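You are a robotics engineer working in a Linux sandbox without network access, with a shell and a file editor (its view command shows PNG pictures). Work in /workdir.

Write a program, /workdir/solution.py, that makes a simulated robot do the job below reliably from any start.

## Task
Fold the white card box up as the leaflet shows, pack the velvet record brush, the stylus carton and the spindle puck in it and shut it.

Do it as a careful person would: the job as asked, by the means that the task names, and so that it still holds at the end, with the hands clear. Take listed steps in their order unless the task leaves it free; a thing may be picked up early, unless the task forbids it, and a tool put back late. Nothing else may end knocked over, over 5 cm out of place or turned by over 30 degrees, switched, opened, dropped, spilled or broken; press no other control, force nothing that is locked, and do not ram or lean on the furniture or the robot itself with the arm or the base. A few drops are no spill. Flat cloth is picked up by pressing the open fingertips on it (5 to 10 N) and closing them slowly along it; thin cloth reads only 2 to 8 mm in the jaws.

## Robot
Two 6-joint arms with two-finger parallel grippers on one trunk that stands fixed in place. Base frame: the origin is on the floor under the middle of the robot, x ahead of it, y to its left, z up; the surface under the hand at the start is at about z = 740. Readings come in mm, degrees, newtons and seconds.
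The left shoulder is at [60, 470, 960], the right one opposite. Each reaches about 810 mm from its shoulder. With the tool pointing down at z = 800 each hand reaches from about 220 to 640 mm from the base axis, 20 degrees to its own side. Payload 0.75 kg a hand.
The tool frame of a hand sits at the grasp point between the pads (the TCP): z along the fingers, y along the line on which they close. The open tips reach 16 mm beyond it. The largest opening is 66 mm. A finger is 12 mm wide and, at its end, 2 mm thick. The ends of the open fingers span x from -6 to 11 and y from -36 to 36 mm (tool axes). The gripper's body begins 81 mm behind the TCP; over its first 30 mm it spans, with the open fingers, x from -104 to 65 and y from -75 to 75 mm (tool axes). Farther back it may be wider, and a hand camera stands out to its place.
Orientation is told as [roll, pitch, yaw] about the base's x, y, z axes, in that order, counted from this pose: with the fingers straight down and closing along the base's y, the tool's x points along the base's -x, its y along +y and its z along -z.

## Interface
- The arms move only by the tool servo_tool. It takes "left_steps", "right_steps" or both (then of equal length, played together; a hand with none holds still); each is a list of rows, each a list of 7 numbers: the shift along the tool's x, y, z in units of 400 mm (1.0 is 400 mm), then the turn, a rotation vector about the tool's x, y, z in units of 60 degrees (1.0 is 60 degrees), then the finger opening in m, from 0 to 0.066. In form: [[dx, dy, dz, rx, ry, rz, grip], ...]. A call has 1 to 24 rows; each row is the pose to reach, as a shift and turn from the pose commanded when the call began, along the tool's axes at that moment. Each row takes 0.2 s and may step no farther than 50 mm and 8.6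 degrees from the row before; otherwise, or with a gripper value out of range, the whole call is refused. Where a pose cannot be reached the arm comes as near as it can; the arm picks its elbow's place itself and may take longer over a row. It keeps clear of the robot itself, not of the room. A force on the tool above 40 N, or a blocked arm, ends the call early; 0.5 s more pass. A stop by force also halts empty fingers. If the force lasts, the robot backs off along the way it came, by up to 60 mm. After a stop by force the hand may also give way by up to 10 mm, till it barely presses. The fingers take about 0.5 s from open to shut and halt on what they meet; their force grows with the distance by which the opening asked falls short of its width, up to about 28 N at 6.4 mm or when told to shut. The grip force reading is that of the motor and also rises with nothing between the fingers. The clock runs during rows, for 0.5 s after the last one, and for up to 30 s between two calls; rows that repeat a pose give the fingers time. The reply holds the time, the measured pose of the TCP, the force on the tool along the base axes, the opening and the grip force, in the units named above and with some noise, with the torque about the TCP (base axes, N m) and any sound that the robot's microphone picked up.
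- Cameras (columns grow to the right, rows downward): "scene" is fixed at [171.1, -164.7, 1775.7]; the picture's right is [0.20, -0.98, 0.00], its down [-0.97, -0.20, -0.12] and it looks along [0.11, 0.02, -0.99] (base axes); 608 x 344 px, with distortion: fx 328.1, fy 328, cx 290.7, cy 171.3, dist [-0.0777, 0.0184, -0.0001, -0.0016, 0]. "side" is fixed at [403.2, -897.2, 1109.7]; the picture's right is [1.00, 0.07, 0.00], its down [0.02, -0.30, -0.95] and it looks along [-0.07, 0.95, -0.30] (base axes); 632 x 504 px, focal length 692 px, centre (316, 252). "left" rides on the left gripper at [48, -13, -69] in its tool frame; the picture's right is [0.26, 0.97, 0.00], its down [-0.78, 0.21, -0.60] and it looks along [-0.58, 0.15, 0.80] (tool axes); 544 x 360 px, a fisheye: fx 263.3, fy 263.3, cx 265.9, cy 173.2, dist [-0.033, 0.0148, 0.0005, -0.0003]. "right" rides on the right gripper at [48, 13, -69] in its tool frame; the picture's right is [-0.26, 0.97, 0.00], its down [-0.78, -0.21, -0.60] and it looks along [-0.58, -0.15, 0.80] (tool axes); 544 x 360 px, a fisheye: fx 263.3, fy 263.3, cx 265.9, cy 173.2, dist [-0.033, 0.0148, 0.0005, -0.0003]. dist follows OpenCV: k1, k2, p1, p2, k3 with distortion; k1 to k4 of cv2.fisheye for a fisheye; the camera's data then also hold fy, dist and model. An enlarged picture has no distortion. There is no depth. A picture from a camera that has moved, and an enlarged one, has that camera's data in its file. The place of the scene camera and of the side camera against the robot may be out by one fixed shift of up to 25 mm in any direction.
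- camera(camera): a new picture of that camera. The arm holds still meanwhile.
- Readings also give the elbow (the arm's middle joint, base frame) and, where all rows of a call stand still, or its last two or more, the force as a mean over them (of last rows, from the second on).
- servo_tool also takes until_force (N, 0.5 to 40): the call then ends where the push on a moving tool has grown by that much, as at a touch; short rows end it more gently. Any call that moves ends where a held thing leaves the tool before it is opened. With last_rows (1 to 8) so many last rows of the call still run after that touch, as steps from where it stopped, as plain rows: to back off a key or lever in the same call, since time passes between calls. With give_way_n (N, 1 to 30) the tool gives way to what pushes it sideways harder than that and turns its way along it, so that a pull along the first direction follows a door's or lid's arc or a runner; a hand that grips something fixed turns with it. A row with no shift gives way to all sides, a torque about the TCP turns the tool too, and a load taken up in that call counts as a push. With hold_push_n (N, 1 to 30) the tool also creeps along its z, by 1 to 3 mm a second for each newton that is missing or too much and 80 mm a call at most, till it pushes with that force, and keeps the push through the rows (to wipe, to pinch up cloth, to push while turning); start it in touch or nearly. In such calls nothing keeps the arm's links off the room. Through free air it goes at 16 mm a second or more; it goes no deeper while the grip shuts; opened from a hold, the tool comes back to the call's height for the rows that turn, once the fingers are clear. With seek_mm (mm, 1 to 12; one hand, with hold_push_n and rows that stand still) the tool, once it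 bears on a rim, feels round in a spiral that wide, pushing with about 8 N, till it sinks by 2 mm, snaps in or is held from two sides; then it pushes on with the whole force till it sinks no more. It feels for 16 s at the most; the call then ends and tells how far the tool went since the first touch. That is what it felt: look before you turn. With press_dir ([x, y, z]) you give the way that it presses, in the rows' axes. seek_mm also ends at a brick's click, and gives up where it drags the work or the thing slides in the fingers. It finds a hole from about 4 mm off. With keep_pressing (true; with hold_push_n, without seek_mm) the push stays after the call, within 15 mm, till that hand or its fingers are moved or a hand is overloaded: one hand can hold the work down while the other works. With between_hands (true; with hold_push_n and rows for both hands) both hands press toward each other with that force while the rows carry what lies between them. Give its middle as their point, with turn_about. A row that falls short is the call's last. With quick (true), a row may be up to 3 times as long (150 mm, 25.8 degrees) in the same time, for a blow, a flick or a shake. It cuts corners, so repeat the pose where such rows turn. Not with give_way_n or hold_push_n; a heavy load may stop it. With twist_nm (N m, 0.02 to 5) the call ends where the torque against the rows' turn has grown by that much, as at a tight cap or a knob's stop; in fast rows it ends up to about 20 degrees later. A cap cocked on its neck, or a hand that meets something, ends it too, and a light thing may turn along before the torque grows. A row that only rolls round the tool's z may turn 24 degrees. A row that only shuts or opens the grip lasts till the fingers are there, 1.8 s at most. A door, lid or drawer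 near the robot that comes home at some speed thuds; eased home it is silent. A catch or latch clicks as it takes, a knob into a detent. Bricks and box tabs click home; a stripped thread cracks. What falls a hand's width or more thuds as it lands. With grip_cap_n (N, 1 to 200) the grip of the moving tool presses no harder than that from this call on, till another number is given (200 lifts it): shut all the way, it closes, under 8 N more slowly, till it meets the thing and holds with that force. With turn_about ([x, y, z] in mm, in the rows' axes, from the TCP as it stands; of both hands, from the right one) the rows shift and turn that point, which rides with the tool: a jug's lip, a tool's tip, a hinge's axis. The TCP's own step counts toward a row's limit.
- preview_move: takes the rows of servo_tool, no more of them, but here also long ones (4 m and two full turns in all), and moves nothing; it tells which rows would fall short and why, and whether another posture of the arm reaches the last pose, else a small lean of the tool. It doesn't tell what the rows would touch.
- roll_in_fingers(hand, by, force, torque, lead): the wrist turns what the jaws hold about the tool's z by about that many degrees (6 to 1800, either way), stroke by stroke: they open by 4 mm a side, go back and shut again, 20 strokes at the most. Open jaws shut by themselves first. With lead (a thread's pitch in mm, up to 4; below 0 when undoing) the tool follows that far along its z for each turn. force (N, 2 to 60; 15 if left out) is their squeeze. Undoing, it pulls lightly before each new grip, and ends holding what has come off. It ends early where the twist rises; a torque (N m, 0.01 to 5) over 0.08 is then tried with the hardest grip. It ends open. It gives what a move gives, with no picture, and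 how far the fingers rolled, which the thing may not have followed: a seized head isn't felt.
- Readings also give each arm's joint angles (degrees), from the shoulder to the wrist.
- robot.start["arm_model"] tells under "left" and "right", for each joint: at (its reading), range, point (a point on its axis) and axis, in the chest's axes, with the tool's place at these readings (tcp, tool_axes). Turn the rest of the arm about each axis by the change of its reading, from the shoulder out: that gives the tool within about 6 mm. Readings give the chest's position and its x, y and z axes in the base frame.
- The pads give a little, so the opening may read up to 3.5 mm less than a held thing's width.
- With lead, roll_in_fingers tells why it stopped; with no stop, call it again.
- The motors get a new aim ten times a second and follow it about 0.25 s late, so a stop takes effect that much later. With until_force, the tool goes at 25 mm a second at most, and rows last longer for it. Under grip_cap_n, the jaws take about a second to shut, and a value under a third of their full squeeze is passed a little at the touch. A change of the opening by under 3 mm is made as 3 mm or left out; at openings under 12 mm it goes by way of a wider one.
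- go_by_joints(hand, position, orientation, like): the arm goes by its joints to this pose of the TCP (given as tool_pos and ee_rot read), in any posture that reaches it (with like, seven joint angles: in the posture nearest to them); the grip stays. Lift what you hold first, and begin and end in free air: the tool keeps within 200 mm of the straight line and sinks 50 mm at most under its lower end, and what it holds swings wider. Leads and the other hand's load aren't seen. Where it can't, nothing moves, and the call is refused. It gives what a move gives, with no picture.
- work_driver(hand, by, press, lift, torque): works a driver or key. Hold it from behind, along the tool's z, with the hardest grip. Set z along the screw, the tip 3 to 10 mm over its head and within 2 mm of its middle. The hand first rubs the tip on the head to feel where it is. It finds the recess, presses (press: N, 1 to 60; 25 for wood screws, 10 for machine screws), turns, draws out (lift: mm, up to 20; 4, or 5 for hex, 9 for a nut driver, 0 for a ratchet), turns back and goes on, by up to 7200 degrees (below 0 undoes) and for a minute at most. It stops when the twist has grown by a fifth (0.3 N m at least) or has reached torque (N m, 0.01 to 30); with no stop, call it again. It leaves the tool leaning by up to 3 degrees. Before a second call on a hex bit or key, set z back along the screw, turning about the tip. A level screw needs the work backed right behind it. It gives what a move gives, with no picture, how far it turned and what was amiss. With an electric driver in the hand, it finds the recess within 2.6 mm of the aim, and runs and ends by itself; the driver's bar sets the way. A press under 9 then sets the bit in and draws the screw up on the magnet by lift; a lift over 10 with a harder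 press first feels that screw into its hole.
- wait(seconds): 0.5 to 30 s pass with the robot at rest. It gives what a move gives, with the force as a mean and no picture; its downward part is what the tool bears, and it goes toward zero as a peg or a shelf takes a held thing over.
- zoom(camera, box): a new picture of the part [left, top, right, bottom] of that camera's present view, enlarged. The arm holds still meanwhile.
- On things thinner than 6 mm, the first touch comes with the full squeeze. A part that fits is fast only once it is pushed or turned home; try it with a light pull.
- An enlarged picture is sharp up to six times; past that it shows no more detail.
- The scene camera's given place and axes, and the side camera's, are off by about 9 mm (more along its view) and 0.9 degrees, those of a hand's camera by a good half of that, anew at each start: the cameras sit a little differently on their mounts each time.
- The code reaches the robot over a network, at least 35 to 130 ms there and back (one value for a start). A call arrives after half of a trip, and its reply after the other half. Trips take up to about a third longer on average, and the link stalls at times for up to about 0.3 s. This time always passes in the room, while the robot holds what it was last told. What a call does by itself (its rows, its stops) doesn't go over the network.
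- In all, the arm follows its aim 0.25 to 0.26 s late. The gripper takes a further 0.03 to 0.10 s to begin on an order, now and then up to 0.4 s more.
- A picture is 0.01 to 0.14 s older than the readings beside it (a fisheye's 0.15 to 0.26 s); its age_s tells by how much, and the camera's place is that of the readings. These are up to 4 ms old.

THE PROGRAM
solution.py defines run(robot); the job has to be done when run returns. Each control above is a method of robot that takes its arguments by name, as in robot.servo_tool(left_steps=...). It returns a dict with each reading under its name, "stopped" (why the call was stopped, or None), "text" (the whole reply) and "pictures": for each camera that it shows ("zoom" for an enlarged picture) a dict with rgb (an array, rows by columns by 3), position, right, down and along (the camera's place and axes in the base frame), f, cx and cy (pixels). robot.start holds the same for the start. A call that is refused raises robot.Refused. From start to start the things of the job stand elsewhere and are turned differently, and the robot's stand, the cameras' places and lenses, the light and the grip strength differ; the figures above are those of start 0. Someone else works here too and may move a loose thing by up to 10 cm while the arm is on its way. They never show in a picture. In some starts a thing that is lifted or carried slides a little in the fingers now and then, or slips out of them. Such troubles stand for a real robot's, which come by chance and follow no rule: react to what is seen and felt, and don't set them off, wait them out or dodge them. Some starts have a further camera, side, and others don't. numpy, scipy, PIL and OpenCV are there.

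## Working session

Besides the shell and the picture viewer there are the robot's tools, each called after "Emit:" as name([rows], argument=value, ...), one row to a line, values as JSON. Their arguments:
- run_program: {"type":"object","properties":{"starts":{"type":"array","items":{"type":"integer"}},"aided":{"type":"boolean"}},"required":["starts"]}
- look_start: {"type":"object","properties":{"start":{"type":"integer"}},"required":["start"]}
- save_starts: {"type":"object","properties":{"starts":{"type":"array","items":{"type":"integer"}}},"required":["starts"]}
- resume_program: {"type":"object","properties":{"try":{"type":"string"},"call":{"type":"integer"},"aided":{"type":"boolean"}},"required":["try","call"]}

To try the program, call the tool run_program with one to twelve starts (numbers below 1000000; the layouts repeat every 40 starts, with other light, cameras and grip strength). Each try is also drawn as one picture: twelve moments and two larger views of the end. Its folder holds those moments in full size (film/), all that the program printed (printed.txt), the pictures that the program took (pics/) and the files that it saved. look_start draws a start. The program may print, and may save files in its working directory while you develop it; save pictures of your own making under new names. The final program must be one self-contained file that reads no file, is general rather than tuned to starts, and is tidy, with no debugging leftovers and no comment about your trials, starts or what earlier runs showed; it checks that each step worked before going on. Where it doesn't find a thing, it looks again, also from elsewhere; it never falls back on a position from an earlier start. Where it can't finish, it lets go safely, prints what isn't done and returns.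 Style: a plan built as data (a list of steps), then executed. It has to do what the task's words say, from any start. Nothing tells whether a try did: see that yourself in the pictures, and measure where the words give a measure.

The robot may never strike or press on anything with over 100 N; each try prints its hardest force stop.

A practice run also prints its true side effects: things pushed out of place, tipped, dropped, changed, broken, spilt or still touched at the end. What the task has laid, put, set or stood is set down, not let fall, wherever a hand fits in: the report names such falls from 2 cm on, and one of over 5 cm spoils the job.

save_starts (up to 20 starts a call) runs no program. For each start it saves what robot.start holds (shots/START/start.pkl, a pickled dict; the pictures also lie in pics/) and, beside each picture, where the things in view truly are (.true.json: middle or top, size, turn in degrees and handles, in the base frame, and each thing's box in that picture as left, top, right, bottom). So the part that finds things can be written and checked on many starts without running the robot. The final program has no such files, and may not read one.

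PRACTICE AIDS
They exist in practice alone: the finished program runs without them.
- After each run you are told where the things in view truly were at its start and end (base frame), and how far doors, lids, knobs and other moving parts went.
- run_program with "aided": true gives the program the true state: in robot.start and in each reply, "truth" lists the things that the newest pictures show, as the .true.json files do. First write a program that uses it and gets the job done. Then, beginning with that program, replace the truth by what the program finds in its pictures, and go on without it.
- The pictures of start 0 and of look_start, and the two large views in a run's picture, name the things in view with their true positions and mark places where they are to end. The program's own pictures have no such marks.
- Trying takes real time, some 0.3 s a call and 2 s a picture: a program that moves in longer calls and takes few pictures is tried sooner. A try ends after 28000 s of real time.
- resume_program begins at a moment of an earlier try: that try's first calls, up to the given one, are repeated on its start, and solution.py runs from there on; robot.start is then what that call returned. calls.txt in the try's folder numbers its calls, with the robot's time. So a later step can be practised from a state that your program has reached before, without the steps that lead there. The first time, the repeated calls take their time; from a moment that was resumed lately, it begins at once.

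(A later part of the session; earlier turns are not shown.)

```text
truly, at the end (base frame, mm): white card box middle [403.0, -6.0, 741.0], turned -1.0 degrees; velvet record brush middle [382.0, 10.0, 753.0], turned 179.0 degrees; white card box inside top [403.0, -5.0, 743.0], turned -1.0 degrees; stylus carton middle [370.0, -39.0, 752.0], turned -91.0 degrees; spindle puck middle [429.0, -46.0, 751.0], turned -157.0 degrees; white card box wall top middle [403.0, -85.0, 795.0], turned to 89.6 degrees (shut 90.0, open 0.0); white card box left front ear middle [346.0, -84.0, 768.0], turned to 89.6 degrees (shut 90.0, open 0.0); white card box front wall middle [403.0, -88.0, 768.0], turned to 89.5 degrees (shut 90.0, open 0.0); white card box left back ear middle [347.0, 73.0, 768.0], turned to 89.5 degrees (shut 90.0, open 0.0); white card box inner wall middle [403.0, -81.0, 768.0], turned to 89.6 degrees (shut 90.0, open 0.0); white card box back wall middle [404.0, 76.0, 768.0], turned to 87.7 degrees (shut 90.0, open 0.0); patching spool middle [396.0, -790.0, 767.0], turned -90.0 degrees; white card box lid flap middle [403.0, -77.0, 770.0], turned to 86.7 degrees (shut 90.0, open 0.0); white card box right front ear middle [460.0, -85.0, 768.0], turned to 89.6 degrees (shut 90.0, open 0.0); white card box right back ear middle [461.0, 72.0, 768.0], turned to 89.5 degrees (shut 90.0, open 0.0)
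truly, parts that move: white card box left side turns from 90 (shut) to 0 (open) degrees: -0 at the start, -0 to 158.4 on the way, 90.1 at the end; white card box left front ear turns from 90 (shut) to 0 (open) degrees: -0 at the start, -70.3 to 159.4 on the way, 89.6 at the end; white card box front wall turns from 90 (shut) to 0 (open) degrees: -0 at the start, -0.1 to 90.5 on the way, 89.5 at the end; white card box left back ear turns from 90 (shut) to 0 (open) degrees: 0 at the start, -70.3 to 168.4 on the way, 89.5 at the end; white card box wall top turns from 90 (shut) to 0 (open) degrees: -0 at the start, -0.3 to 97.3 on the way, 89.6 at the end; white card box inner wall turns from 90 (shut) to 0 (open) degrees: -0 at the start, -0 to 109.8 on the way, 89.6 at the end; white card box back wall turns from 90 (shut) to 0 (open) degrees: -0 at the start, -0.3 to 90.5 on the way, 87.7 at the end; white card box right front ear turns from 90 (shut) to 0 (open) degrees: -0 at the start, -68 to 159.5 on the way, 89.6 at the end
While trying to make room for folding: the fingers have missed the spindle puck
The box is folded, packed and shut.

start 526: the program ran to its end; ended at 2082 s after 825 calls; force stops 0; side effects: none; picture: runs/112_start526/film.png
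truly, at the start (base frame, mm): white card box middle [373.0, 138.0, 741.0], turned 21.0 degrees; velvet record brush middle [451.0, -194.0, 750.0], turned 78.0 degrees; white card box inside top [372.0, 140.0, 743.0], turned 21.0 degrees; stylus carton middle [275.0, -112.0, 749.0], turned 50.0 degrees; spindle puck middle [217.0, 30.0, 748.0], turned 154.0 degrees; white card box back wall middle [334.0, 239.0, 741.0], turned to -0.0 degrees (shut 90.0, open 0.0); white card box left side middle [267.0, 97.0, 741.0], turned to -0.0 degrees (shut 90.0, open 0.0); white card box left back ear middle [229.0, 198.0, 741.0], turned to 0.0 degrees (shut 90.0, open 0.0); white card box front wall middle [412.0, 37.0, 741.0], turned to -0.0 degrees (shut 90.0, open 0.0); white card box right side middle [478.0, 179.0, 741.0], turned to -0.0 degrees (shut 90.0, open 0.0); white card box right back ear middle [439.0, 279.0, 741.0], turned to 0.0 degrees (shut 90.0, open 0.0); white card box left front ear middle [307.0, -3.0, 741.0], turned to -0.0 degrees (shut 90.0, open 0.0); white card box wall top middle [423.0, 9.0, 741.0], turned to -0.0 degrees (shut 90.0, open 0.0); white card box lid middle [297.0, 335.0, 741.0], turned to 0.0 degrees (shut 90.0, open 0.0); white card box left lid wing middle [200.0, 301.0, 741.0], turned to 0.0 degrees (shut 90.0, open 0.0); white card box right front ear middle [517.0, 79.0, 741.0], turned to -0.0 degrees (shut 90.0, open 0.0)
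truly, at the end (base frame, mm): white card box middle [417.0, -22.0, 741.0], turned -1.0 degrees; velvet record brush middle [405.0, -7.0, 753.0], turned -1.0 degrees; white card box inside top [417.0, -21.0, 743.0], turned -1.0 degrees; stylus carton middle [385.0, -57.0, 752.0], turned -91.0 degrees; spindle puck middle [447.0, -62.0, 752.0], turned 61.0 degrees; patching spool middle [296.0, -690.0, 767.0], turned -90.0 degrees; notions tin middle [426.0, -670.0, 757.0], turned -90.0 degrees; box leaflet middle [660.0, 256.0, 873.0], turned -77.0 degrees; white card box wall top middle [416.0, -101.0, 795.0], turned to 89.4 degrees (shut 90.0, open 0.0); white card box left front ear middle [359.0, -100.0, 768.0], turned to 89.6 degrees (shut 90.0, open 0.0); white card box front wall middle [416.0, -104.0, 768.0], turned to 89.5 degrees (shut 90.0, open 0.0); white card box inner wall middle [416.0, -97.0, 768.0], turned to 89.9 degrees (shut 90.0, open 0.0); white card box lid flap middle [416.0, -93.0, 774.0], turned to 87.9 degrees (shut 90.0, open 0.0); white card box right front ear middle [473.0, -102.0, 768.0], turned to 89.6 degrees (shut 90.0, open 0.0); white card box left back ear middle [362.0, 57.0, 768.0], turned to 89.5 degrees (shut 90.0, open 0.0); white card box back wall middle [419.0, 60.0, 768.0], turned to 87.6 degrees (shut 90.0, open 0.0)
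truly, parts that move: white card box back wall turns from 90 (shut) to 0 (open) degrees: -0 at the start, -0.1 to 90.7 on the way, 87.6 at the end; white card box left side turns from 90 (shut) to 0 (open) degrees: -0 at the start, -0 to 155.2 on the way, 90.1 at the end; white card box left back ear turns from 90 (shut) to 0 (open) degrees: 0 at the start, -60 to 167.8 on the way, 89.5 at the end; white card box front wall turns from 90 (shut) to 0 (open) degrees: -0 at the start, -0.1 to 90.5 on the way, 89.5 at the end; white card box right side turns from 90 (shut) to 0 (open) degrees: -0 at the start, -0 to 158 on the way, 90.2 at the end; white card box right back ear turns from 90 (shut) to 0 (open) degrees: 0 at the start, -69 to 167.8 on the way, 89.5 at the end; white card box left front ear turns from 90 (shut) to 0 (open) degrees: -0 at the start, -60 to 158.5 on the way, 89.6 at the end; white card box wall top turns from 90 (shut) to 0 (open) degrees: -0 at the start, -0.1 to 97.3 on the way, 89.4 at the end
While trying to calibrate the right hand: the right hand does not reach [ 330. -430.  990.]
While trying to make room for folding: the fingers have missed the stylus carton
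While trying to make room for folding: the spindle puck is out of reach
While trying to make room for folding: the spindle puck is out of reach
While trying to make room for folding: the spindle puck is out of reach
The box is folded, packed and shut.

start 527: the program ran to its end; ended at 1663 s after 679 calls; force stops 0; side effects: none; picture: runs/112_start527/film.png
truly, at the start (base frame, mm): white card box middle [316.0, 110.0, 741.0], turned 12.0 degrees; velvet record brush middle [561.0, -133.0, 750.0], turned -33.0 degrees; white card box inside top [315.0, 112.0, 743.0], turned 12.0 degrees; stylus carton middle [337.0, -185.0, 749.0], turned -73.0 degrees; spindle puck middle [408.0, -345.0, 748.0], turned -13.0 degrees; white card box front wall middle [338.0, 4.0, 741.0], turned to -0.0 degrees (shut 90.0, open 0.0); white card box wall top middle [344.0, -25.0, 741.0], turned to -0.0 degrees (shut 90.0, open 0.0); white card box right side middle [427.0, 133.0, 741.0], turned to -0.0 degrees (shut 90.0, open 0.0); white card box right front ear middle [448.0, 28.0, 741.0], turned to -0.0 degrees (shut 90.0, open 0.0); white card box inner wall middle [350.0, -54.0, 741.0], turned to -0.0 degrees (shut 90.0, open 0.0); white card box left side middle [205.0, 87.0, 741.0], turned to 0.0 degrees (shut 90.0, open 0.0); white card box left front ear middle [227.0, -18.0, 741.0], turned to -0.0 degrees (shut 90.0, open 0.0); white card box back wall middle [294.0, 216.0, 741.0], turned to -0.0 degrees (shut 90.0, open 0.0); white card box right back ear middle [405.0, 238.0, 741.0], turned to 0.0 degrees (shut 90.0, open 0.0); white card box left back ear middle [183.0, 193.0, 741.0], turned to 0.0 degrees (shut 90.0, open 0.0);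 white card box lid middle [273.0, 317.0, 741.0], turned to 0.0 degrees (shut 90.0, open 0.0)
truly, at the end (base frame, mm): white card box middle [396.0, 0.0, 741.0], turned 0.0 degrees; velvet record brush middle [383.0, 17.0, 753.0], turned 0.0 degrees; white card box inside top [396.0, 2.0, 743.0], turned 0.0 degrees; stylus carton middle [360.0, -32.0, 752.0], turned -91.0 degrees; spindle puck middle [424.0, -33.0, 751.0], turned -104.0 degrees; white card box wall top middle [396.0, -79.0, 795.0], turned to 87.5 degrees (shut 90.0, open 0.0); white card box left front ear middle [338.0, -78.0, 768.0], turned to 89.6 degrees (shut 90.0, open 0.0); white card box front wall middle [396.0, -82.0, 768.0], turned to 89.5 degrees (shut 90.0, open 0.0); white card box left back ear middle [340.0, 79.0, 768.0], turned to 89.5 degrees (shut 90.0, open 0.0); white card box back wall middle [397.0, 83.0, 768.0], turned to 87.6 degrees (shut 90.0, open 0.0); white card box inner wall middle [396.0, -75.0, 769.0], turned to 91.7 degrees (shut 90.0, open 0.0); white card box lid flap middle [396.0, -70.0, 772.0], turned to 87.3 degrees (shut 90.0, open 0.0); patching spool middle [346.0, -790.0, 767.0], turned -90.0 degrees; white card box right front ear middle [453.0, -79.0, 768.0], turned to 89.6 degrees (shut 90.0, open 0.0); white card box right back ear middle [454.0, 78.0, 768.0], turned to 89.5 degrees (shut 90.0, open 0.0)
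truly, parts that move: white card box front wall turns from 90 (shut) to 0 (open) degrees: -0 at the start, -0.1 to 90.6 on the way, 89.5 at the end; white card box wall top turns from 90 (shut) to 0 (open) degrees: -0 at the start, -0.1 to 97.7 on the way, 87.5 at the end; white card box right side turns from 90 (shut) to 0 (open) degrees: -0 at the start, -0 to 155.9 on the way, 90.1 at the end; white card box right front ear turns from 90 (shut) to 0 (open) degrees: -0 at the start, -64.5 to 159.9 on the way, 89.6 at the end; white card box inner wall turns from 90 (shut) to 0 (open) degrees: -0 at the start, -0 to 110.6 on the way, 91.7 at the end; white card box left side turns from 90 (shut) to 0 (open) degrees: 0 at the start, 0 to 151.5 on the way, 90.1 at the end; white card box left front ear turns from 90 (shut) to 0 (open) degrees: -0 at the start, -47.3 to 160.7 on the way, 89.6 at the end; white card box back wall turns from 90 (shut) to 0 (open) degrees: -0 at the start, -1.5 to 90.6 on the way, 87.6 at the end
The box is folded, packed and shut.

start 528: the program ran to its end; ended at 1700 s after 695 calls; force stops 0; side effects: none; picture: runs/112_start528/film.png
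truly, at the start (base frame, mm): white card box middle [343.0, 69.0, 741.0], turned 3.0 degrees; velvet record brush middle [422.0, -366.0, 750.0], turned -64.0 degrees; white card box inside top [343.0, 71.0, 743.0], turned 3.0 degrees; stylus carton middle [437.0, -241.0, 749.0], turned 93.0 degrees; spindle puck middle [465.0, -150.0, 748.0], turned 19.0 degrees; white card box front wall middle [349.0, -39.0, 741.0], turned to -0.0 degrees (shut 90.0, open 0.0); white card box right side middle [456.0, 76.0, 741.0], turned to -0.0 degrees (shut 90.0, open 0.0); white card box wall top middle [351.0, -69.0, 741.0], turned to -0.0 degrees (shut 90.0, open 0.0); white card box left side middle [230.0, 62.0, 741.0], turned to -0.0 degrees (shut 90.0, open 0.0); white card box back wall middle [336.0, 177.0, 741.0], turned to -0.0 degrees (shut 90.0, open 0.0); white card box right front ear middle [462.0, -32.0, 741.0], turned to -0.0 degrees (shut 90.0, open 0.0); white card box inner wall middle [352.0, -98.0, 741.0], turned to -0.0 degrees (shut 90.0, open 0.0); white card box left front ear middle [236.0, -45.0, 741.0], turned to -0.0 degrees (shut 90.0, open 0.0); white card box right back ear middle [449.0, 183.0, 741.0], turned to 0.0 degrees (shut 90.0, open 0.0); white card box left back ear middle [224.0, 170.0, 741.0], turned to 0.0 degrees (shut 90.0, open 0.0); box leaflet middle [631.0, 179.0, 873.0], turned -87.0 degrees
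truly, at the end (base frame, mm): white card box middle [403.0, -3.0, 741.0], turned 0.0 degrees; velvet record brush middle [383.0, 12.0, 753.0], turned 0.0 degrees; white card box inside top [403.0, -1.0, 743.0], turned 0.0 degrees; stylus carton middle [373.0, -35.0, 752.0], turned 90.0 degrees; spindle puck middle [431.0, -41.0, 751.0], turned -72.0 degrees; white card box wall top middle [402.0, -81.0, 795.0], turned to 90.5 degrees (shut 90.0, open 0.0); box leaflet middle [631.0, 179.0, 873.0], turned -87.0 degrees; white card box left front ear middle [345.0, -81.0, 768.0], turned to 89.6 degrees (shut 90.0, open 0.0); white card box left back ear middle [346.0, 76.0, 768.0], turned to 89.5 degrees (shut 90.0, open 0.0); white card box back wall middle [403.0, 80.0, 768.0], turned to 87.6 degrees (shut 90.0, open 0.0); white card box front wall middle [402.0, -85.0, 768.0], turned to 89.5 degrees (shut 90.0, open 0.0); patching spool middle [346.0, -790.0, 767.0], turned -90.0 degrees; white card box inner wall middle [402.0, -77.0, 768.0], turned to 88.7 degrees (shut 90.0, open 0.0); white card box lid flap middle [402.0, -73.0, 772.0], turned to 87.2 degrees (shut 90.0, open 0.0); white card box right back ear middle [460.0, 75.0, 768.0], turned to 89.5 degrees (shut 90.0, open 0.0); white card box right front ear middle [460.0, -81.0, 768.0], turned to 89.6 degrees (shut 90.0, open 0.0)
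truly, parts that move: white card box front wall turns from 90 (shut) to 0 (open) degrees: -0 at the start, -0.1 to 90.5 on the way, 89.5 at the end; white card box right side turns from 90 (shut) to 0 (open) degrees: -0 at the start, -0 to 156.3 on the way, 90 at the end; white card box wall top turns from 90 (shut) to 0 (open) degrees: -0 at the start, -0.1 to 97.7 on the way, 90.5 at the end; white card box left side turns from 90 (shut) to 0 (open) degrees: -0 at the start, -0 to 160.1 on the way, 90 at the end; white card box back wall turns from 90 (shut) to 0 (open) degrees: -0 at the start, -0.1 to 90.6 on the way, 87.6 at the end; white card box right front ear turns from 90 (shut) to 0 (open) degrees: -0 at the start, -65.7 to 159.6 on the way, 89.6 at the end; white card box inner wall turns from 90 (shut) to 0 (open) degrees: -0 at the start, -0 to 110.1 on the way, 88.7 at the end; white card box left front ear turns from 90 (shut) to 0 (open) degrees: -0 at the start, -75.9 to 156.8 on the way, 89.6 at the end
The box is folded, packed and shut.

start 529: the program ran to its end; ended at 1035 s after 334 calls; force stops 0; side effects: velvet record brush was let fall 3 cm into its place; picture: runs/112_start529/film.png
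truly, at the start (base frame, mm): white card box middle [270.0, 11.0, 741.0], turned -1.0 degrees; velvet record brush middle [241.0, -269.0, 750.0], turned 113.0 degrees; white card box inside top [270.0, 13.0, 743.0], turned -1.0 degrees; stylus carton middle [418.0, -182.0, 749.0], turned -77.0 degrees; spindle puck middle [356.0, -360.0, 748.0], turned -156.0 degrees; white card box right side middle [383.0, 10.0, 741.0], turned to -0.0 degrees (shut 90.0, open 0.0); white card box back wall middle [271.0, 120.0, 741.0], turned to -0.0 degrees (shut 90.0, open 0.0); white card box front wall middle [268.0, -97.0, 741.0], turned to -0.0 degrees (shut 90.0, open 0.0); white card box left side middle [156.0, 13.0, 741.0], turned to -0.0 degrees (shut 90.0, open 0.0); white card box right back ear middle [384.0, 117.0, 741.0], turned to 0.0 degrees (shut 90.0, open 0.0); white card box right front ear middle [381.0, -98.0, 741.0], turned to -0.0 degrees (shut 90.0, open 0.0); white card box wall top middle [268.0, -127.0, 741.0], turned to -0.0 degrees (shut 90.0, open 0.0); white card box left back ear middle [158.0, 120.0, 741.0], turned to 0.0 degrees (shut 90.0, open 0.0); white card box inner wall middle [267.0, -156.0, 741.0], turned to -0.0 degrees (shut 90.0, open 0.0); white card box left front ear middle [155.0, -95.0, 741.0], turned to -0.0 degrees (shut 90.0, open 0.0); white card box lid middle [272.0, 223.0, 741.0], turned to 0.0 degrees (shut 90.0, open 0.0)
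truly, at the end (base frame, mm): white card box middle [270.0, 11.0, 741.0], turned -1.0 degrees; velvet record brush middle [313.0, -368.0, 750.0], turned 116.0 degrees; white card box inside top [270.0, 13.0, 743.0], turned -1.0 degrees; stylus carton middle [514.0, -298.0, 749.0], turned -90.0 degrees; spindle puck middle [356.0, -360.0, 748.0], turned -156.0 degrees; white card box lid flap middle [274.0, 321.0, 741.0], turned to 0.0 degrees (shut 90.0, open 0.0); white card box right lid wing middle [375.0, 225.0, 741.0], turned to 0.0 degrees (shut 90.0, open 0.0); white card box lid middle [272.0, 223.0, 741.0], turned to 0.0 degrees (shut 90.0, open 0.0); white card box left lid wing middle [170.0, 227.0, 741.0], turned to 0.0 degrees (shut 90.0, open 0.0); white card box inner wall middle [267.0, -156.0, 741.0], turned to -0.0 degrees (shut 90.0, open 0.0); white card box right back ear middle [384.0, 117.0, 741.0], turned to 0.0 degrees (shut 90.0, open 0.0); white card box wall top middle [268.0, -127.0, 741.0], turned to -0.0 degrees (shut 90.0, open 0.0); white card box back wall middle [271.0, 120.0, 741.0], turned to -0.0 degrees (shut 90.0, open 0.0); white card box right front ear middle [381.0, -98.0, 741.0], turned to -0.0 degrees (shut 90.0, open 0.0); white card box front wall middle [268.0, -97.0, 741.0], turned to -0.0 degrees (shut 90.0, open 0.0); white card box left back ear middle [158.0, 120.0, 741.0], turned to 0.0 degrees (shut 90.0, open 0.0)
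truly, parts that move: white card box right side turns from 90 (shut) to 0 (open) degrees: -0 at the start, -0 to -0 on the way, -0 at the end; white card box back wall turns from 90 (shut) to 0 (open) degrees: -0 at the start, -0 to -0 on the way, -0 at the end; white card box front wall turns from 90 (shut) to 0 (open) degrees: -0 at the start, -0 to -0 on the way, -0 at the end; white card box left side turns from 90 (shut) to 0 (open) degrees: -0 at the start, -0 to -0 on the way, -0 at the end; white card box right back ear turns from 90 (shut) to 0 (open) degrees: 0 at the start, 0 to 0 on the way, 0 at the end; white card box right front ear turns from 90 (shut) to 0 (open) degrees: -0 at the start, -0 to -0 on the way, -0 at the end; white card box wall top turns from 90 (shut) to 0 (open) degrees: -0 at the start, -0 to -0 on the way, -0 at the end; white card box left back ear turns from 90 (shut) to 0 (open) degrees: 0 at the start, 0 to 0 on the way, 0 at the end
While trying to make room for folding: the fingers have missed the velvet record brush
While trying to make room for folding: stopped in row 10 (right hand): the held thing left the tool; the commanded pose is now the measured one
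While trying to make room for folding: the velvet record brush is not seen
While trying to make room for folding: the velvet record brush is out of reach
While trying to make room for folding: the velvet record brush is out of reach
While trying to make room for folding: the velvet record brush is out of reach
Not done: make room for folding; fold the right side; fold the left side; turn the right front ear in; turn the left front ear in; turn the right back ear in; turn the left back ear in; fold the inner wall; roll the front wall over the ears; fold the right wing; fold the left wing; fold the flap; fold the back wall and the lid up; pack the velvet record brush; pack the stylus carton; pack the spindle puck; shut the lid.
```

View /workdir/runs/112_start529/film.png

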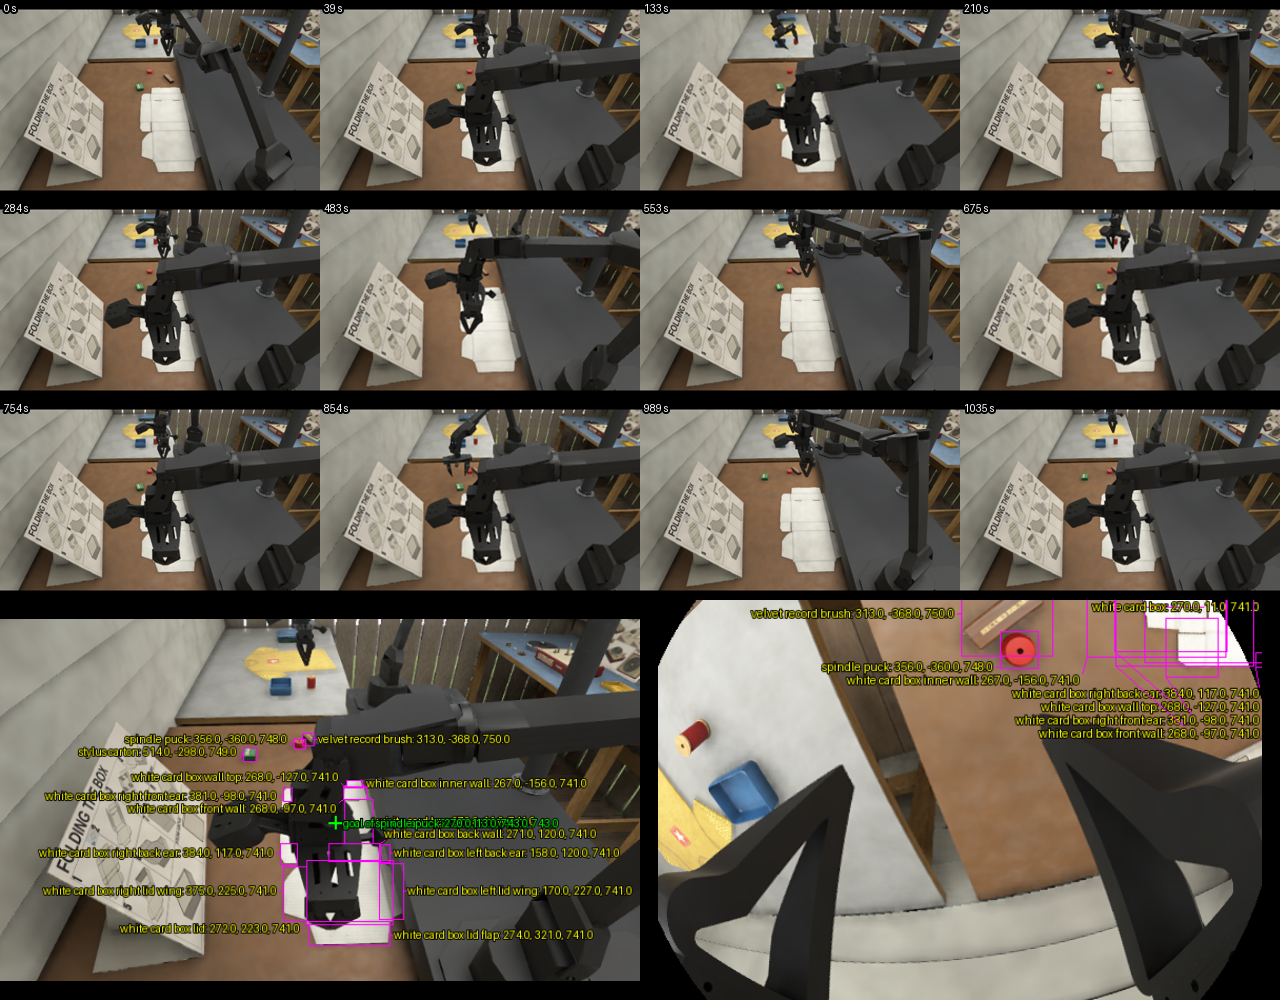

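```bash
cd /workdir; wc -l src/*.py; cat src/g_*.py; cat src/k_*.py
```

```text
    94 src/a_head.py
   395 src/b_arm.py
   156 src/c_box.py
   293 src/d_eye.py
   142 src/e_room.py
   338 src/f_job.py
   184 src/g_items.py
   178 src/h_station.py
   391 src/i_fold.py
   255 src/j_lid.py
    61 src/k_plan.py
  2487 total


# ---------------------------------------------------------------- carrying the things

def take_stock(job):
    """Chart the table and find what things the scene camera shows."""
    view = job.overview()
    if job.match([view], (), [[], FAR_OFF], ROUGH) and max(job.box.angle.values()) < 4:
        job.chart_room(view)
    for item in job.items:
        notice(job, item, view, (440, -170), 380)


def notice(job, item, view, middle, reach):
    """Take the place of an item from a view, if that shows it."""
    place = item.find(view, job.room, middle, reach)
    if place is None:
        return False
    item.level = CARD * (abs(job.box.frame.local(on_table(*place).origin)[:2]) < 80).all()
    if item.level:
        finer = item.find(view, job.room, place, 60, item.level)
        place = place if finer is None else finer
    if item.place is not None:
        place[2] = item.place[2] + wrap(place[2] - item.place[2], 180)
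    item.place = place
    return True


def spot(job, item):
    """Find an item anywhere: with the scene camera, or else with the right hand's from several places."""
    item.place = None
    take_stock(job)
    for x, y in [(420, -200), (330, -300), (520, -260), (330, -80), (520, -40), job.box.place[:2], (400, -420)]:
        views = (gaze("right", np.array([x, y, TABLE]), Rz(yaw) @ DOWN, 330) for yaw in (45, 0, 90, -45, 135))
        aim = next((aim for aim in views if job.possible("right", aim, 10)), None)
        if item.place is None and aim:
            job.travel("right", aim)
            notice(job, item, job.shoot("right"), (x, y), 200)
    if item.place is None:
        raise Trouble(f"the {item.name} is not seen")


def sight(job, item, aim):
    """Find an item with the right hand drawn back from an aim at it. Returns whether it lies where it was expected."""
    before = item.place
    job.hover("right", aim.moved(aim.axes @ [10, 0, -80]), 75)
    view = job.shoot("right")
    if not (notice(job, item, view, before, 70) or notice(job, item, view, before, 170)):
        spot(job, item)
    return apart(before, item.place) < 12


@dataclass
class Grip:
    """How the right hand holds an item: turned against its length, rolled across the fingers, pitched along them."""
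    item: Item
    turned: float
    roll: float
    pitch: float

    @property
    def width(self):
        return self.item.size[self.turned % 180 == 0] / cosd(self.roll)

    def aim(self, place, level, play=0.0, **rest):
        span = min(self.width + play, WIDE)
        point = np.array([*place[:2], TABLE + level + (3.5 if self.roll else 5) + span * abs(sind(self.roll)) / 2])
        return replace(fingertip(point, Rz(place[2] + self.turned) @ Rx(self.roll) @ Ry(self.pitch) @ DOWN, span), **rest)

    def fits(self, job, place, level, play, obstacles):
        aim = self.aim(place, level, play)
        return job.possible("right", aim) and aim.gap(obstacles[obstacles[:, 2] > aim.point[2] - 1]) > 3

    def way(self, target, level, obstacles):
        """Aims that carry the item to above a target, no higher than what stands in the way asks for."""
        item = self.item
        places = np.linspace(item.place, target, int(apart(item.place, target) / 15) + 2)
        near = np.linalg.norm(places[:, None, :2] - obstacles[:, :2], axis=2) < np.hypot(*item.size[:2]) / 2 + 22
        heights = np.where(near, obstacles[:, 2] - TABLE, max(item.level, level)).max(1) + 10
        heights = np.maximum.accumulate([max(heights[i:] - 22 * np.arange(len(heights) - i)) for i in range(len(heights))])
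        return [self.aim(place, height, grip=0) for place, height in zip(places, heights)]


def grips(item, upright):
    """The ways to hold an item, the best first; upright: only those with which the hand fits into the box."""
    turns = range(0, 360, 45 if item.round else 180 if upright or item.size[0] > 54 else 90)
    rolls = (0,) if upright or item.round else (0, 8, -8, 15, -15)
    ways = [Grip(item, *way) for way in product(turns, rolls, range(-40, 41, 8))]
    return sorted(ways, key=lambda grip: 3 * abs(grip.roll) + abs(grip.pitch) + grip.width / 2)


def handy(job, item, place, spare):
    """Whether the item, lying at this place, can easily be taken for packing."""
    return any(abs(grip.pitch) <= 16 and job.possible("right", grip.aim(place, 0, 20), spare) for grip in grips(item, True))


def choose_grip(job, item, targets, level, upright):
    """The best grip that takes the item from its place to one of the targets, with that target."""
    obstacles, symmetry = job.obstacles(item), 45 if item.round else 180
    for grip in grips(item, upright):
        if not grip.fits(job, item.place, item.level, 20, obstacles):
            continue
        for x, y, yaw in targets:
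            turning = sorted(wrap(yaw - item.place[2] + np.arange(0, 360, symmetry)), key=abs)
            for target in (np.array([x, y, item.place[2] + by]) for by in turning if abs(by) < 140):
                if grip.fits(job, target, level, 10, obstacles):
                    way = grip.way(target, level, obstacles)
                    if all(job.possible("right", aim, -4) for aim in way):
                        if abs(np.diff([job.arms["right"].solve(aim) for aim in way], axis=0)).max() < 30:
                            return grip, target
    raise NoGrip(f"no grip takes the {item.name} to where it should go")


def pick_up(job, item, targets, level, upright):
    """Close the right hand on an item that is to go to one of the targets. Returns the grip and the target."""
    arms, arm = job.arms, job.arms["right"]
    if item.place is None:
        spot(job, item)
    for _ in range(4):
        grip, target = choose_grip(job, item, targets, level, upright)
        if sight(job, item, grip.aim(item.place, item.level)):
            break
    else:
        raise Trouble(f"the {item.name} does not stay where it was seen")
    aim = grip.aim(item.place, item.level, 20)
    job.travel("right", aim.moved(22 * Z))
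    arms.settle("right")
    arms.move("right", aim, step=7)
    if arm.now(aim).point[2] > aim.point[2] + 5:
        raise Trouble(f"a finger has come down on the {item.name}")
    arms.move("right", grip.aim(item.place, item.level, grip=0), rest=8, grip_cap_n=item.squeeze)
    if not -6 < arm.opening - grip.width < 4:
        raise Trouble(f"the fingers have missed the {item.name}")
    return grip, target


def set_down(job, grip, target, level):
    """Lower the held item on to its target, let it go and see where it has come to lie."""
    item, arms = grip.item, job.arms
    arms.move("right", grip.aim(target, level + 8, grip=0), step=15, carrying=True)
    arms.move("right", grip.aim(target, level - 1, grip=0), step=4)
    free = grip.aim(target, level, 10)
    arms.move("right", free, rest=2, grip_cap_n=200)
    item.place, item.level = target, level
    arms.move("right", arms["right"].lifted(free, TABLE + 80), step=15)
    sight(job, item, grip.aim(target, level))


def move_item(job, item, targets, level=0.0):
    """Carry an item to the first of the targets that will do; those at a level above the table are in the box."""
    box = job.box
    grip, target = pick_up(job, item, targets, level, upright=level > 0)
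    way = grip.way(target, level, job.obstacles(item))
    if level:
        job.watch("left")
    job.arms.move("right", *way, step=16, carrying=True)
    if level and not (job.match([job.shoot("left")], (), [NEAR_BY, FAR_OFF]) and apart(box.place, job.box.place) < 7):
        job.arms.move("right", *way[::-1], step=16, carrying=True)
        set_down(job, grip, item.place, item.level)
        raise Trouble("the box has been moved")
    set_down(job, grip, target, level)


def drag(job, item, goal):
    """Press on top of an item and draw it some way toward a goal, past what else lies there."""
    obstacles, way = job.obstacles(item), np.r_[goal[:2] - item.place[:2], 0]

    def clearance(shift):
        return min(np.linalg.norm(item.outline(item.place + shift)[:, None, :2] - obstacles[:, :2], axis=2).min(), 15)

    shift = max((Rz(by) @ unit(way) * min(np.linalg.norm(way), 60) for by in (0, 25, -25, 50, -50)), key=clearance)
    for lean, side, heading in product(range(0, 61, 6), (0, 90, -90, 45, -45), range(0, 360, 15)):
        aim = fingertip(item.top, Rz(heading) @ Ry(-lean) @ Rz(side) @ DOWN)
        if all(job.possible("right", end, 3) and end.gap(obstacles) > 3 for end in (aim, aim.moved(shift))):
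            break
    else:
        raise Trouble(f"the {item.name} is out of reach")
    if sight(job, item, aim):
        job.press("right", replace(aim, point=item.top), item.squeeze, flat=False)
        held = job.arms["right"].aim
        job.arms.move("right", held.moved(shift, push=held.push + 0.4 * item.squeeze * unit(shift)), step=6, rest=2)
        job.let_go("right")
        item.place = item.place + shift
        sight(job, item, aim.moved(shift))


# ---------------------------------------------------------------- the plan

PLAN = [
    Survey(),
    Calibrate("left"),
    Calibrate("right"),
    MakeRoom(),
    Pinch("right side", rest=89, bend=138, squeeze=155, along=45, station=SIDE_STATION),
    Pinch("left side", rest=89, bend=138, squeeze=156, flip=-1, along=-58, station=SIDE_STATION),
    Ear("right front ear", rest=82, bend=158),
    Ear("left front ear", rest=82, bend=158),
    Ear("right back ear", rest=91, bend=167),
    Ear("left back ear", rest=91, bend=167),
    Curl("inner wall", rest=9, bend=60, flip=-1, along=-5),
    FrontWall(),
    # the lid's own creases need the table under it, so they are made before it goes up
    Pinch("right wing", rest=90, bend=165, squeeze=159, deep=31),
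    Pinch("left wing", rest=90, bend=165, squeeze=159, deep=31, flip=-1),
    Pinch("flap", rest=50, bend=103),
    BackWall(),
    Pack(0),
    Pack(1),
    Pack(2),
    Shut(),
]
TRIES = 6


def carry_out(job, step):
    """Try a step until it is seen to be done. After a try that fails, let go and find the box again."""
    for attempt in range(TRIES):
        try:
            if attempt:
                job.recover()
                if job.ready:
                    job.look_again(step.ranges)
            if not step.done(job):
                if step.station and job.box.gape > 60:
                    bring(job, step)
                step.do(job)
            if step.done(job):
                return True
        except (Trouble, ValueError, job.robot.Refused) as trouble:
            print(f"While trying to {step.title}: {trouble}")
    return False


def run(robot):
    job = Job(robot)
    job.recover()
    for number, step in enumerate(PLAN):
        if not carry_out(job, step):
            print("Not done: " + "; ".join(later.title for later in PLAN[number:]) + ".")
            break
    else:
        print("The box is folded, packed and shut.")
    with suppress(Trouble, robot.Refused):
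        job.recover()
        job.go_home()
```

```bash
cd /workdir && cat src/h_*.py src/e_*.py
```

```text
# ---------------------------------------------------------------- sliding the box to where the hands reach it

SIDE_STATION, MAIN_STATION = (408, 70, 3), (400, 2, 2)
STATIONS = np.array(list(product(range(340, 441, 4), range(-34, 111, 4), range(-9, 22, 3))), float)
FLAT_AREA = [(140, -139), (88, -197), (45, -275)]       # half widths and front ends, of the blank and the hand before it
WALLED_AREA = [(90, -100)]


def placed(places, points):
    """Where points given round a box at the origin lie for each of many places of the box."""
    c, s, (x, y, z) = cosd(places[:, 2:]), sind(places[:, 2:]), np.atleast_2d(points).T
    return np.dstack([places[:, :1] + c * x - s * y, places[:, 1:2] + s * x + c * y, z + 0 * c])


def work_gap(job, places, points):
    """How far points keep out of the area that the work needs, for the worst of some places of the box."""
    local = np.array([on_table(*place).local(points) for place in places])
    area = WALLED_AREA if job.locked else FLAT_AREA
    return np.min([np.maximum(abs(local[..., 0]) - half, front - local[..., 1]) for half, front in area], axis=(0, 1))


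def margins(job, steps, places):
    """How much room some steps have to spare with the box at each of the places."""
    box, room = job.box.moved((0, 0, 0)), job.room
    gaps = [room.leaflet_gap(placed(places, box.corners())).min(1) - 8,
            room.edge_gap(placed(places, box.frame(PANELS["floor"].corners))).min(1)]
    for hand, aim in (pose for step in steps for pose in step.poses(box)):
        gaps.append(job.leeway(hand, placed(places, aim.hull), placed(places, aim.wrist)[:, 0]))
    return np.min(gaps, axis=0)


def best_station(job, step):
    """The place for the box at which the step has most room, if it can be with the next ones too, and that room."""
    spare = margins(job, [step], STATIONS)
    good = np.flatnonzero(spare >= min(spare.max() - 2, 7))
    ahead = margins(job, [later for later in PLAN[PLAN.index(step):] if later.station == step.station], STATIONS[good])
    off = np.linalg.norm((STATIONS[good] - step.station) * [1, 1, 2], axis=1)
    best = good[(np.minimum(spare[good], 12) + np.clip(ahead, -5, 10) - 0.1 * off).argmax()]
    return STATIONS[best], spare[best]


def in_the_way(job, item, places):
    return not item.level and work_gap(job, places, item.outline()).min() < 12


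def park(job, item, places):
    """Set an item down within easy reach, clear of the box at all these places."""
    spots = np.array(list(product(range(270, 600, 15), range(-480, -120, 15), (0, 45, 90, 135))), float)
    moves = np.linalg.norm(spots[:, :2] - item.place[:2], axis=1)
    reach = np.linalg.norm(spots[:, :2] - SHOULDER["right"][:2], axis=1)
    foot, berth = (placed(spots, item.outline((0, 0, 0), room)) for room in ((0, 0), (8, 24)))
    gaps = [work_gap(job, places, foot).min(1) - 25, job.room.edge_gap(foot).min(1) - 12,
            job.room.leaflet_gap(berth).min(1) - 30]
    for another in job.items:
        if another is not item and another.place is not None:
            edges = another.outline(room=(4, 12))[::2, :2]
            gaps.append(np.linalg.norm(berth[:, ::2, None, :2] - edges, axis=3).min((1, 2)) - 8)
            gaps.append(np.linalg.norm(spots[:, :2] - another.place[:2], axis=1) - 70)
    spare = np.min(gaps, axis=0)
    cost = moves + 1.5 * (np.maximum(350 - spots[:, 0], 0) + np.maximum(reach - 480, 0)) - 8 * np.minimum(spare, 15)
    ranked = (spots[i] for i in np.argsort(cost + 1000 * (spare < 0)) if spare[i] > -8 and moves[i] > 20)
    targets = list(islice((spot for spot in ranked if handy(job, item, spot, 10)), 40))
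    if not targets:
        raise Trouble(f"there is no room to set the {item.name} aside")
    for _ in range(3):
        try:
            return move_item(job, item, targets)
        except NoGrip:
            drag(job, item, targets[0])


def slide_contacts(job, hand, target):
    """Aims at which the shut fingers can press on flat card and stay on it while the box goes to the target."""
    box, obstacles, found = job.box, job.obstacles(), []
    ends = [Box(place).frame for place in (box.place, target)]
    for name, y, wide in (("lid", 235, 55), ("lid", 175, 55), ("back wall", 108, 55), ("floor", 45, 45), ("floor", 0, 45),
                          ("floor", -45, 45), ("front wall", -108, 60), ("inner wall", -168, 60)):
        if box.panel(name).axes[2, 2] < cosd(5) or box.panel(name).origin[2] > TABLE + 5:
            continue
        for x in (0, -wide, wide):
            points = [end(x, y, CARD) for end in ends]
            for lean in (0, 10, -10, 20, -20, 30):
                aims = [fingertip(point, leaning(hand, points[0], lean) @ DOWN) for point in points]
                if (all(job.possible(hand, aim, 3) and job.room.edge_gap(aim.point) > 12 for aim in aims)
                        and aims[0].gap(obstacles[obstacles[:, 2] > TABLE + 8]) > 6):
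                    found.append((abs(lean) + abs(x) / 10, aims))
                    break
    return found


def slide(job, target):
    """Press on the card with both hands and slide it to the target; with one alone it cannot be turned."""
    arms, start = job.arms, job.box.place
    contacts = {hand: slide_contacts(job, hand, target) for hand in HANDS}
    choices = []
    for (cost, left), (more, right) in product(*contacts.values()):
        spread = left[0].point[1] - right[0].point[1]
        if spread > 100 and min(min(a.gap(b.hull), b.gap(a.hull)) for a, b in zip(left, right)) > 25:
            choices.append((cost + more - 0.15 * min(spread, 300), {"left": left[0], "right": right[0]}))
    if not choices:
        target = np.r_[start[:2] + unit(target[:2] - start[:2]) * min(np.linalg.norm(target[:2] - start[:2]), 80), start[2]]
        choices = [(cost, {hand: aims[0]}) for hand in HANDS for cost, aims in slide_contacts(job, hand, target)]
    if not choices:
        raise Trouble("no hand can slide the box")
    aims = min(choices, key=lambda choice: choice[0])[1]
    for hand in HANDS:
        if hand in aims:
            job.hover(hand, aims[hand], 110)
        else:
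            job.travel(hand, HOME[hand])
    job.look(*aims)
    if apart(start, job.box.place) > 15:
        raise Trouble("the box has been moved")
    for hand, aim in aims.items():
        job.press(hand, aim, 14)
    frames = [on_table(*place) for place in np.linspace(job.box.place, target, int(apart(start, target) / 7) + 2)]
    paths = {}
    for hand in aims:
        held = arms[hand].aim
        points = np.array([frame(frames[0].local(held.point)) for frame in frames])
        paths[hand] = [replace(held, point=point, push=held.push + 6 * unit(way))
                       for point, way in zip(points, np.gradient(points, axis=0))]
    arms.move_both(paths, 20, rest=2)
    short = {hand: (path[-1].point - arms[hand].now(path[-1]).point) * [1, 1, 0] for hand, path in paths.items()}
    if max(map(np.linalg.norm, short.values())) > 2.5:
        arms.move_both({hand: [path[-1].moved(np.clip(short[hand], -15, 15))] for hand, path in paths.items()}, 4, rest=2)
    job.tracker.expect("place", target, (8, 8, 3))
    job.let_go(*aims)
    for hand in aims:
        job.hover(hand, arms[hand].aim, 130)
    job.look(*aims)


def bring(job, step):
    """Slide the box, if need be, to where the step can be done, and clear away what lies in the way."""
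    for _ in range(6):
        here = job.box.place
        spare = margins(job, [step], here[None])[0] if apart(here, step.station) < 90 else -np.inf
        target, best = (here, spare) if spare >= 0 else best_station(job, step)
        stays = spare >= min(0, best - 4)
        places = [here] if stays else np.linspace(here, target, 6)
        blocking = [item for item in job.items if item.place is not None and in_the_way(job, item, places)]
        if blocking:
            job.travel("left", HOME["left"])
            park(job, blocking[0], [*places, MAIN_STATION])
        elif stays:
            return
        else:
            slide(job, target)
    raise Trouble("the box does not get to where the hands reach it")


class MakeRoom(Step):
    """Set aside what lies where the blank is to be folded, or where the hand could not take it upright later."""

    title = "make room for folding"

    def places(self, job):
        stations = [best_station(job, next(step for step in PLAN if step.station == station))[0]
                    for station in (SIDE_STATION, MAIN_STATION)]
        return [*np.linspace(job.box.place, stations[0], 6), *stations]

    def awkward(self, job):
        places = self.places(job)
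        return [item for item in job.items if in_the_way(job, item, places) or not handy(job, item, item.place, 3)]

    def done(self, job):
        return all(item.place is not None for item in job.items) and not self.awkward(job)

    def do(self, job):
        take_stock(job)
        for item in job.items:
            if item.place is None:
                spot(job, item)
        for item in sorted(self.awkward(job), key=lambda item: item.place[1]):
            park(job, item, self.places(job))

# ---------------------------------------------------------------- the table and the things on it

class Chart:
    """A view redrawn from above for one level: rows run along x, columns along y."""

    def __init__(self, view, low, high, level, cell):
        self.low, self.cell = np.array(low, float), cell
        x, y = np.mgrid[low[0]:high[0]:cell, low[1]:high[1]:cell]
        self.points = np.dstack([x, y, np.full_like(x, TABLE + level, float)])
        pixels = view.pixels(self.points)
        self.rgb = sample(view.rgb, pixels, 0.0)
        self.pale = sample(view.pale, pixels, 0.0)
        self.seen = sample(view.behind_arms, pixels, 1.0) == 0

    def disc(self, size):
        return disc(int(size / self.cell) | 1)

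    def value(self, image, points, outside):
        return sample(image, ((points[..., :2] - self.low) / self.cell)[..., ::-1], outside)


def gold_lettering(chart):
    _, green, blue = cv2.split(chart.rgb)
    ground = cv2.morphologyEx(chart.rgb, cv2.MORPH_OPEN, chart.disc(15))
    return (green > ground[..., 1] + 28) & (ground[..., 0] > 1.2 * ground[..., 2]) & (green > 1.08 * blue)


def green_card(chart):
    red, green, blue = cv2.split(chart.rgb)
    return (green > 1.1 * red + 4) & (green > 1.1 * blue + 4)


def red_plastic(chart):
    red, green, blue = cv2.split(chart.rgb)
    return (red - 2 * green + blue > 0.28 * red + 10) & (red > 1.25 * blue)


@dataclass(eq=False)
class Item:
    """A thing to be packed. It is known by a coloured mark of some length and width at some height."""
    name: str
    size: tuple
    mark: callable
    mark_size: tuple
    squeeze: float
    berth: tuple                    # its place (x, y, yaw) in the box
    place: np.ndarray = None        # its place on the table
    level: float = 0.0              # of what it stands on

    @property
    def round(self):
        return self.size[0] == self.size[1]

    @property
    def top(self):
        return np.r_[self.place[:2], TABLE + self.level + self.size[2]]

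    def outline(self, place=None, room=(0, 0)):
        """Points round its foot, with some room added along and across it."""
        half = np.array(self.size[:2]) / 2 + room
        ring = unit(np.c_[cosd(np.arange(0, 360, 15)), sind(np.arange(0, 360, 15))])
        ring = ring if self.round and max(room) <= 0 else ring / abs(ring).max(1, keepdims=True)
        return on_table(*(self.place if place is None else place))(np.c_[ring * half, np.zeros(len(ring))])

    def gap(self, another, place=None):
        """How far it lies, or would lie at some place, from another item."""
        points = on_table(*another.place).local(self.outline(place))[:, :2]
        return (abs(points) - np.array(another.size[:2]) / 2).max(1).min()

    def find(self, view, room, middle, reach, lift=0.0):
        """Its place (x, y, yaw) as the view shows it on the table within a reach of some middle, or None."""
        length, width, height = self.mark_size
        chart = Chart(view, np.subtract(middle[:2], reach), np.add(middle[:2], reach), height + lift, 1.0)
        chart.rgb = blurred(chart.rgb, 0.8)
        on_top = room.edge_gap(chart.points + 30 * X) > min(-15, room.edge_gap(np.asarray(middle)) - 60)
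        mask = self.mark(chart) & on_top & (room.leaflet_gap(chart.points) > 0)
        mask = cv2.morphologyEx(mask.astype(np.uint8), cv2.MORPH_CLOSE, chart.disc(7))
        best, least = None, 1.0
        for contour in cv2.findContours(mask, cv2.RETR_EXTERNAL, cv2.CHAIN_APPROX_NONE)[0]:
            spot, sides, angle = cv2.minAreaRect(contour[..., ::-1])
            misfit = np.hypot((max(sides) - length) / 17, (min(sides) - width) / 15)
            filled = cv2.contourArea(cv2.convexHull(contour)) / (sides[0] * sides[1] + 1)
            place = np.r_[chart.low + spot, 0 if self.round else wrap(angle + 90 * (sides[1] > sides[0]), 180)]
            whole = abs(contour - reach).max() < reach - 8 and view.past_fingers(self.outline(place, (-4, -4)) + Z * (height + lift))
            if misfit < least and filled > 0.6 and whole:
                best, least = place, misfit
        return best


def make_items():
    return [Item("velvet record brush", (90, 30, 20), gold_lettering, (62, 8, 20), 10, (0, 20, 0)),
            Item("stylus carton", (52, 38, 18), green_card, (54, 40, 9), 6, (-30, -36, 90)),
            Item("spindle puck", (38, 38, 17), red_plastic, (40, 39, 9), 10, (30, -36, 90))]


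class Room:
    """The table's near and right edges, from a view of the table, and the leaflet on it, from a view of its front."""

    LEAFLET_LEAN = 0.5              # how far the leaflet falls back for each mm of height

    @staticmethod
    def charted(view, box):
        """A chart of the table, and the part of it that neither the arms nor the blank cover."""
        chart = Chart(view, (150, -600), (900, 650), 0, 3.0)
        rays = unit(chart.points - view.frame.origin).reshape(-1, 3)
        blank = np.isfinite(box.strike(view.frame.origin, rays)[0]).reshape(chart.seen.shape)
        return chart, cv2.erode((chart.seen & ~blank).astype(np.uint8), chart.disc(22)) > 0

    def __init__(self, view, front, box):
        chart, free = self.charted(view, box)
        x, y = chart.points[:, 0, 0], chart.points[0, :, 1]
        tone = blurred(np.log(chart.rgb + 10), 1.0)

        def edge(axis, along, start, band):
            """The first long straight line across the table from a start on down an axis, or where the view ends."""
            change = np.ma.array(abs(np.gradient(tone, axis=axis)).max(2), mask=~(free & band))
            lines = (np.ma.median(change, axis=1 - axis).filled(1) > 0.022) | (change.count(1 - axis) < 15)
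            return along[lines & (along < start)].max(initial=along[0])

        self.right = edge(1, y, min(box.place[1] - 250, -150), (abs(x - 480) < 180)[:, None])
        self.near = edge(0, x, min(box.place[0] - 40, 340), ((y > self.right + 20) & (y < 400))[None, :])
        chart, free = self.charted(front, box)
        table = np.median(chart.pale[(abs(x - 470) < 130)[:, None] & (y > self.right) & (y < 0) & free])
        paper = (chart.pale > (table + 0.75) / 2) & free & (x > 440)[:, None] & (y > self.right + 30)
        paper = cv2.morphologyEx(paper.astype(np.uint8), cv2.MORPH_CLOSE, chart.disc(15))
        paper = cv2.morphologyEx(paper, cv2.MORPH_OPEN, chart.disc(45))
        for contour in cv2.findContours(paper, cv2.RETR_EXTERNAL, cv2.CHAIN_APPROX_SIMPLE)[0]:
            ahead = contour[:, 0, 1] < contour[:, 0, 1].min() + 170 / chart.cell
            cv2.fillConvexPoly(paper, cv2.convexHull(contour[ahead]), 1)
        paper = np.maximum.accumulate(paper, axis=0)
        outside, inside = (cv2.distanceTransform(mask, cv2.DIST_L2, 5) for mask in (1 - paper, paper))
        self.chart, self.gap = chart, np.minimum(outside - inside, 300) * chart.cell

    def leaflet_gap(self, points):
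        """How far points lie from the leaflet."""
        return self.chart.value(self.gap, points - (points[..., 2:] - TABLE) * self.LEAFLET_LEAN * X, 300.0)

    def edge_gap(self, points):
        """How far points lie inside the table's edges."""
        return np.minimum(points[..., 0] - self.near, points[..., 1] - self.right)
```

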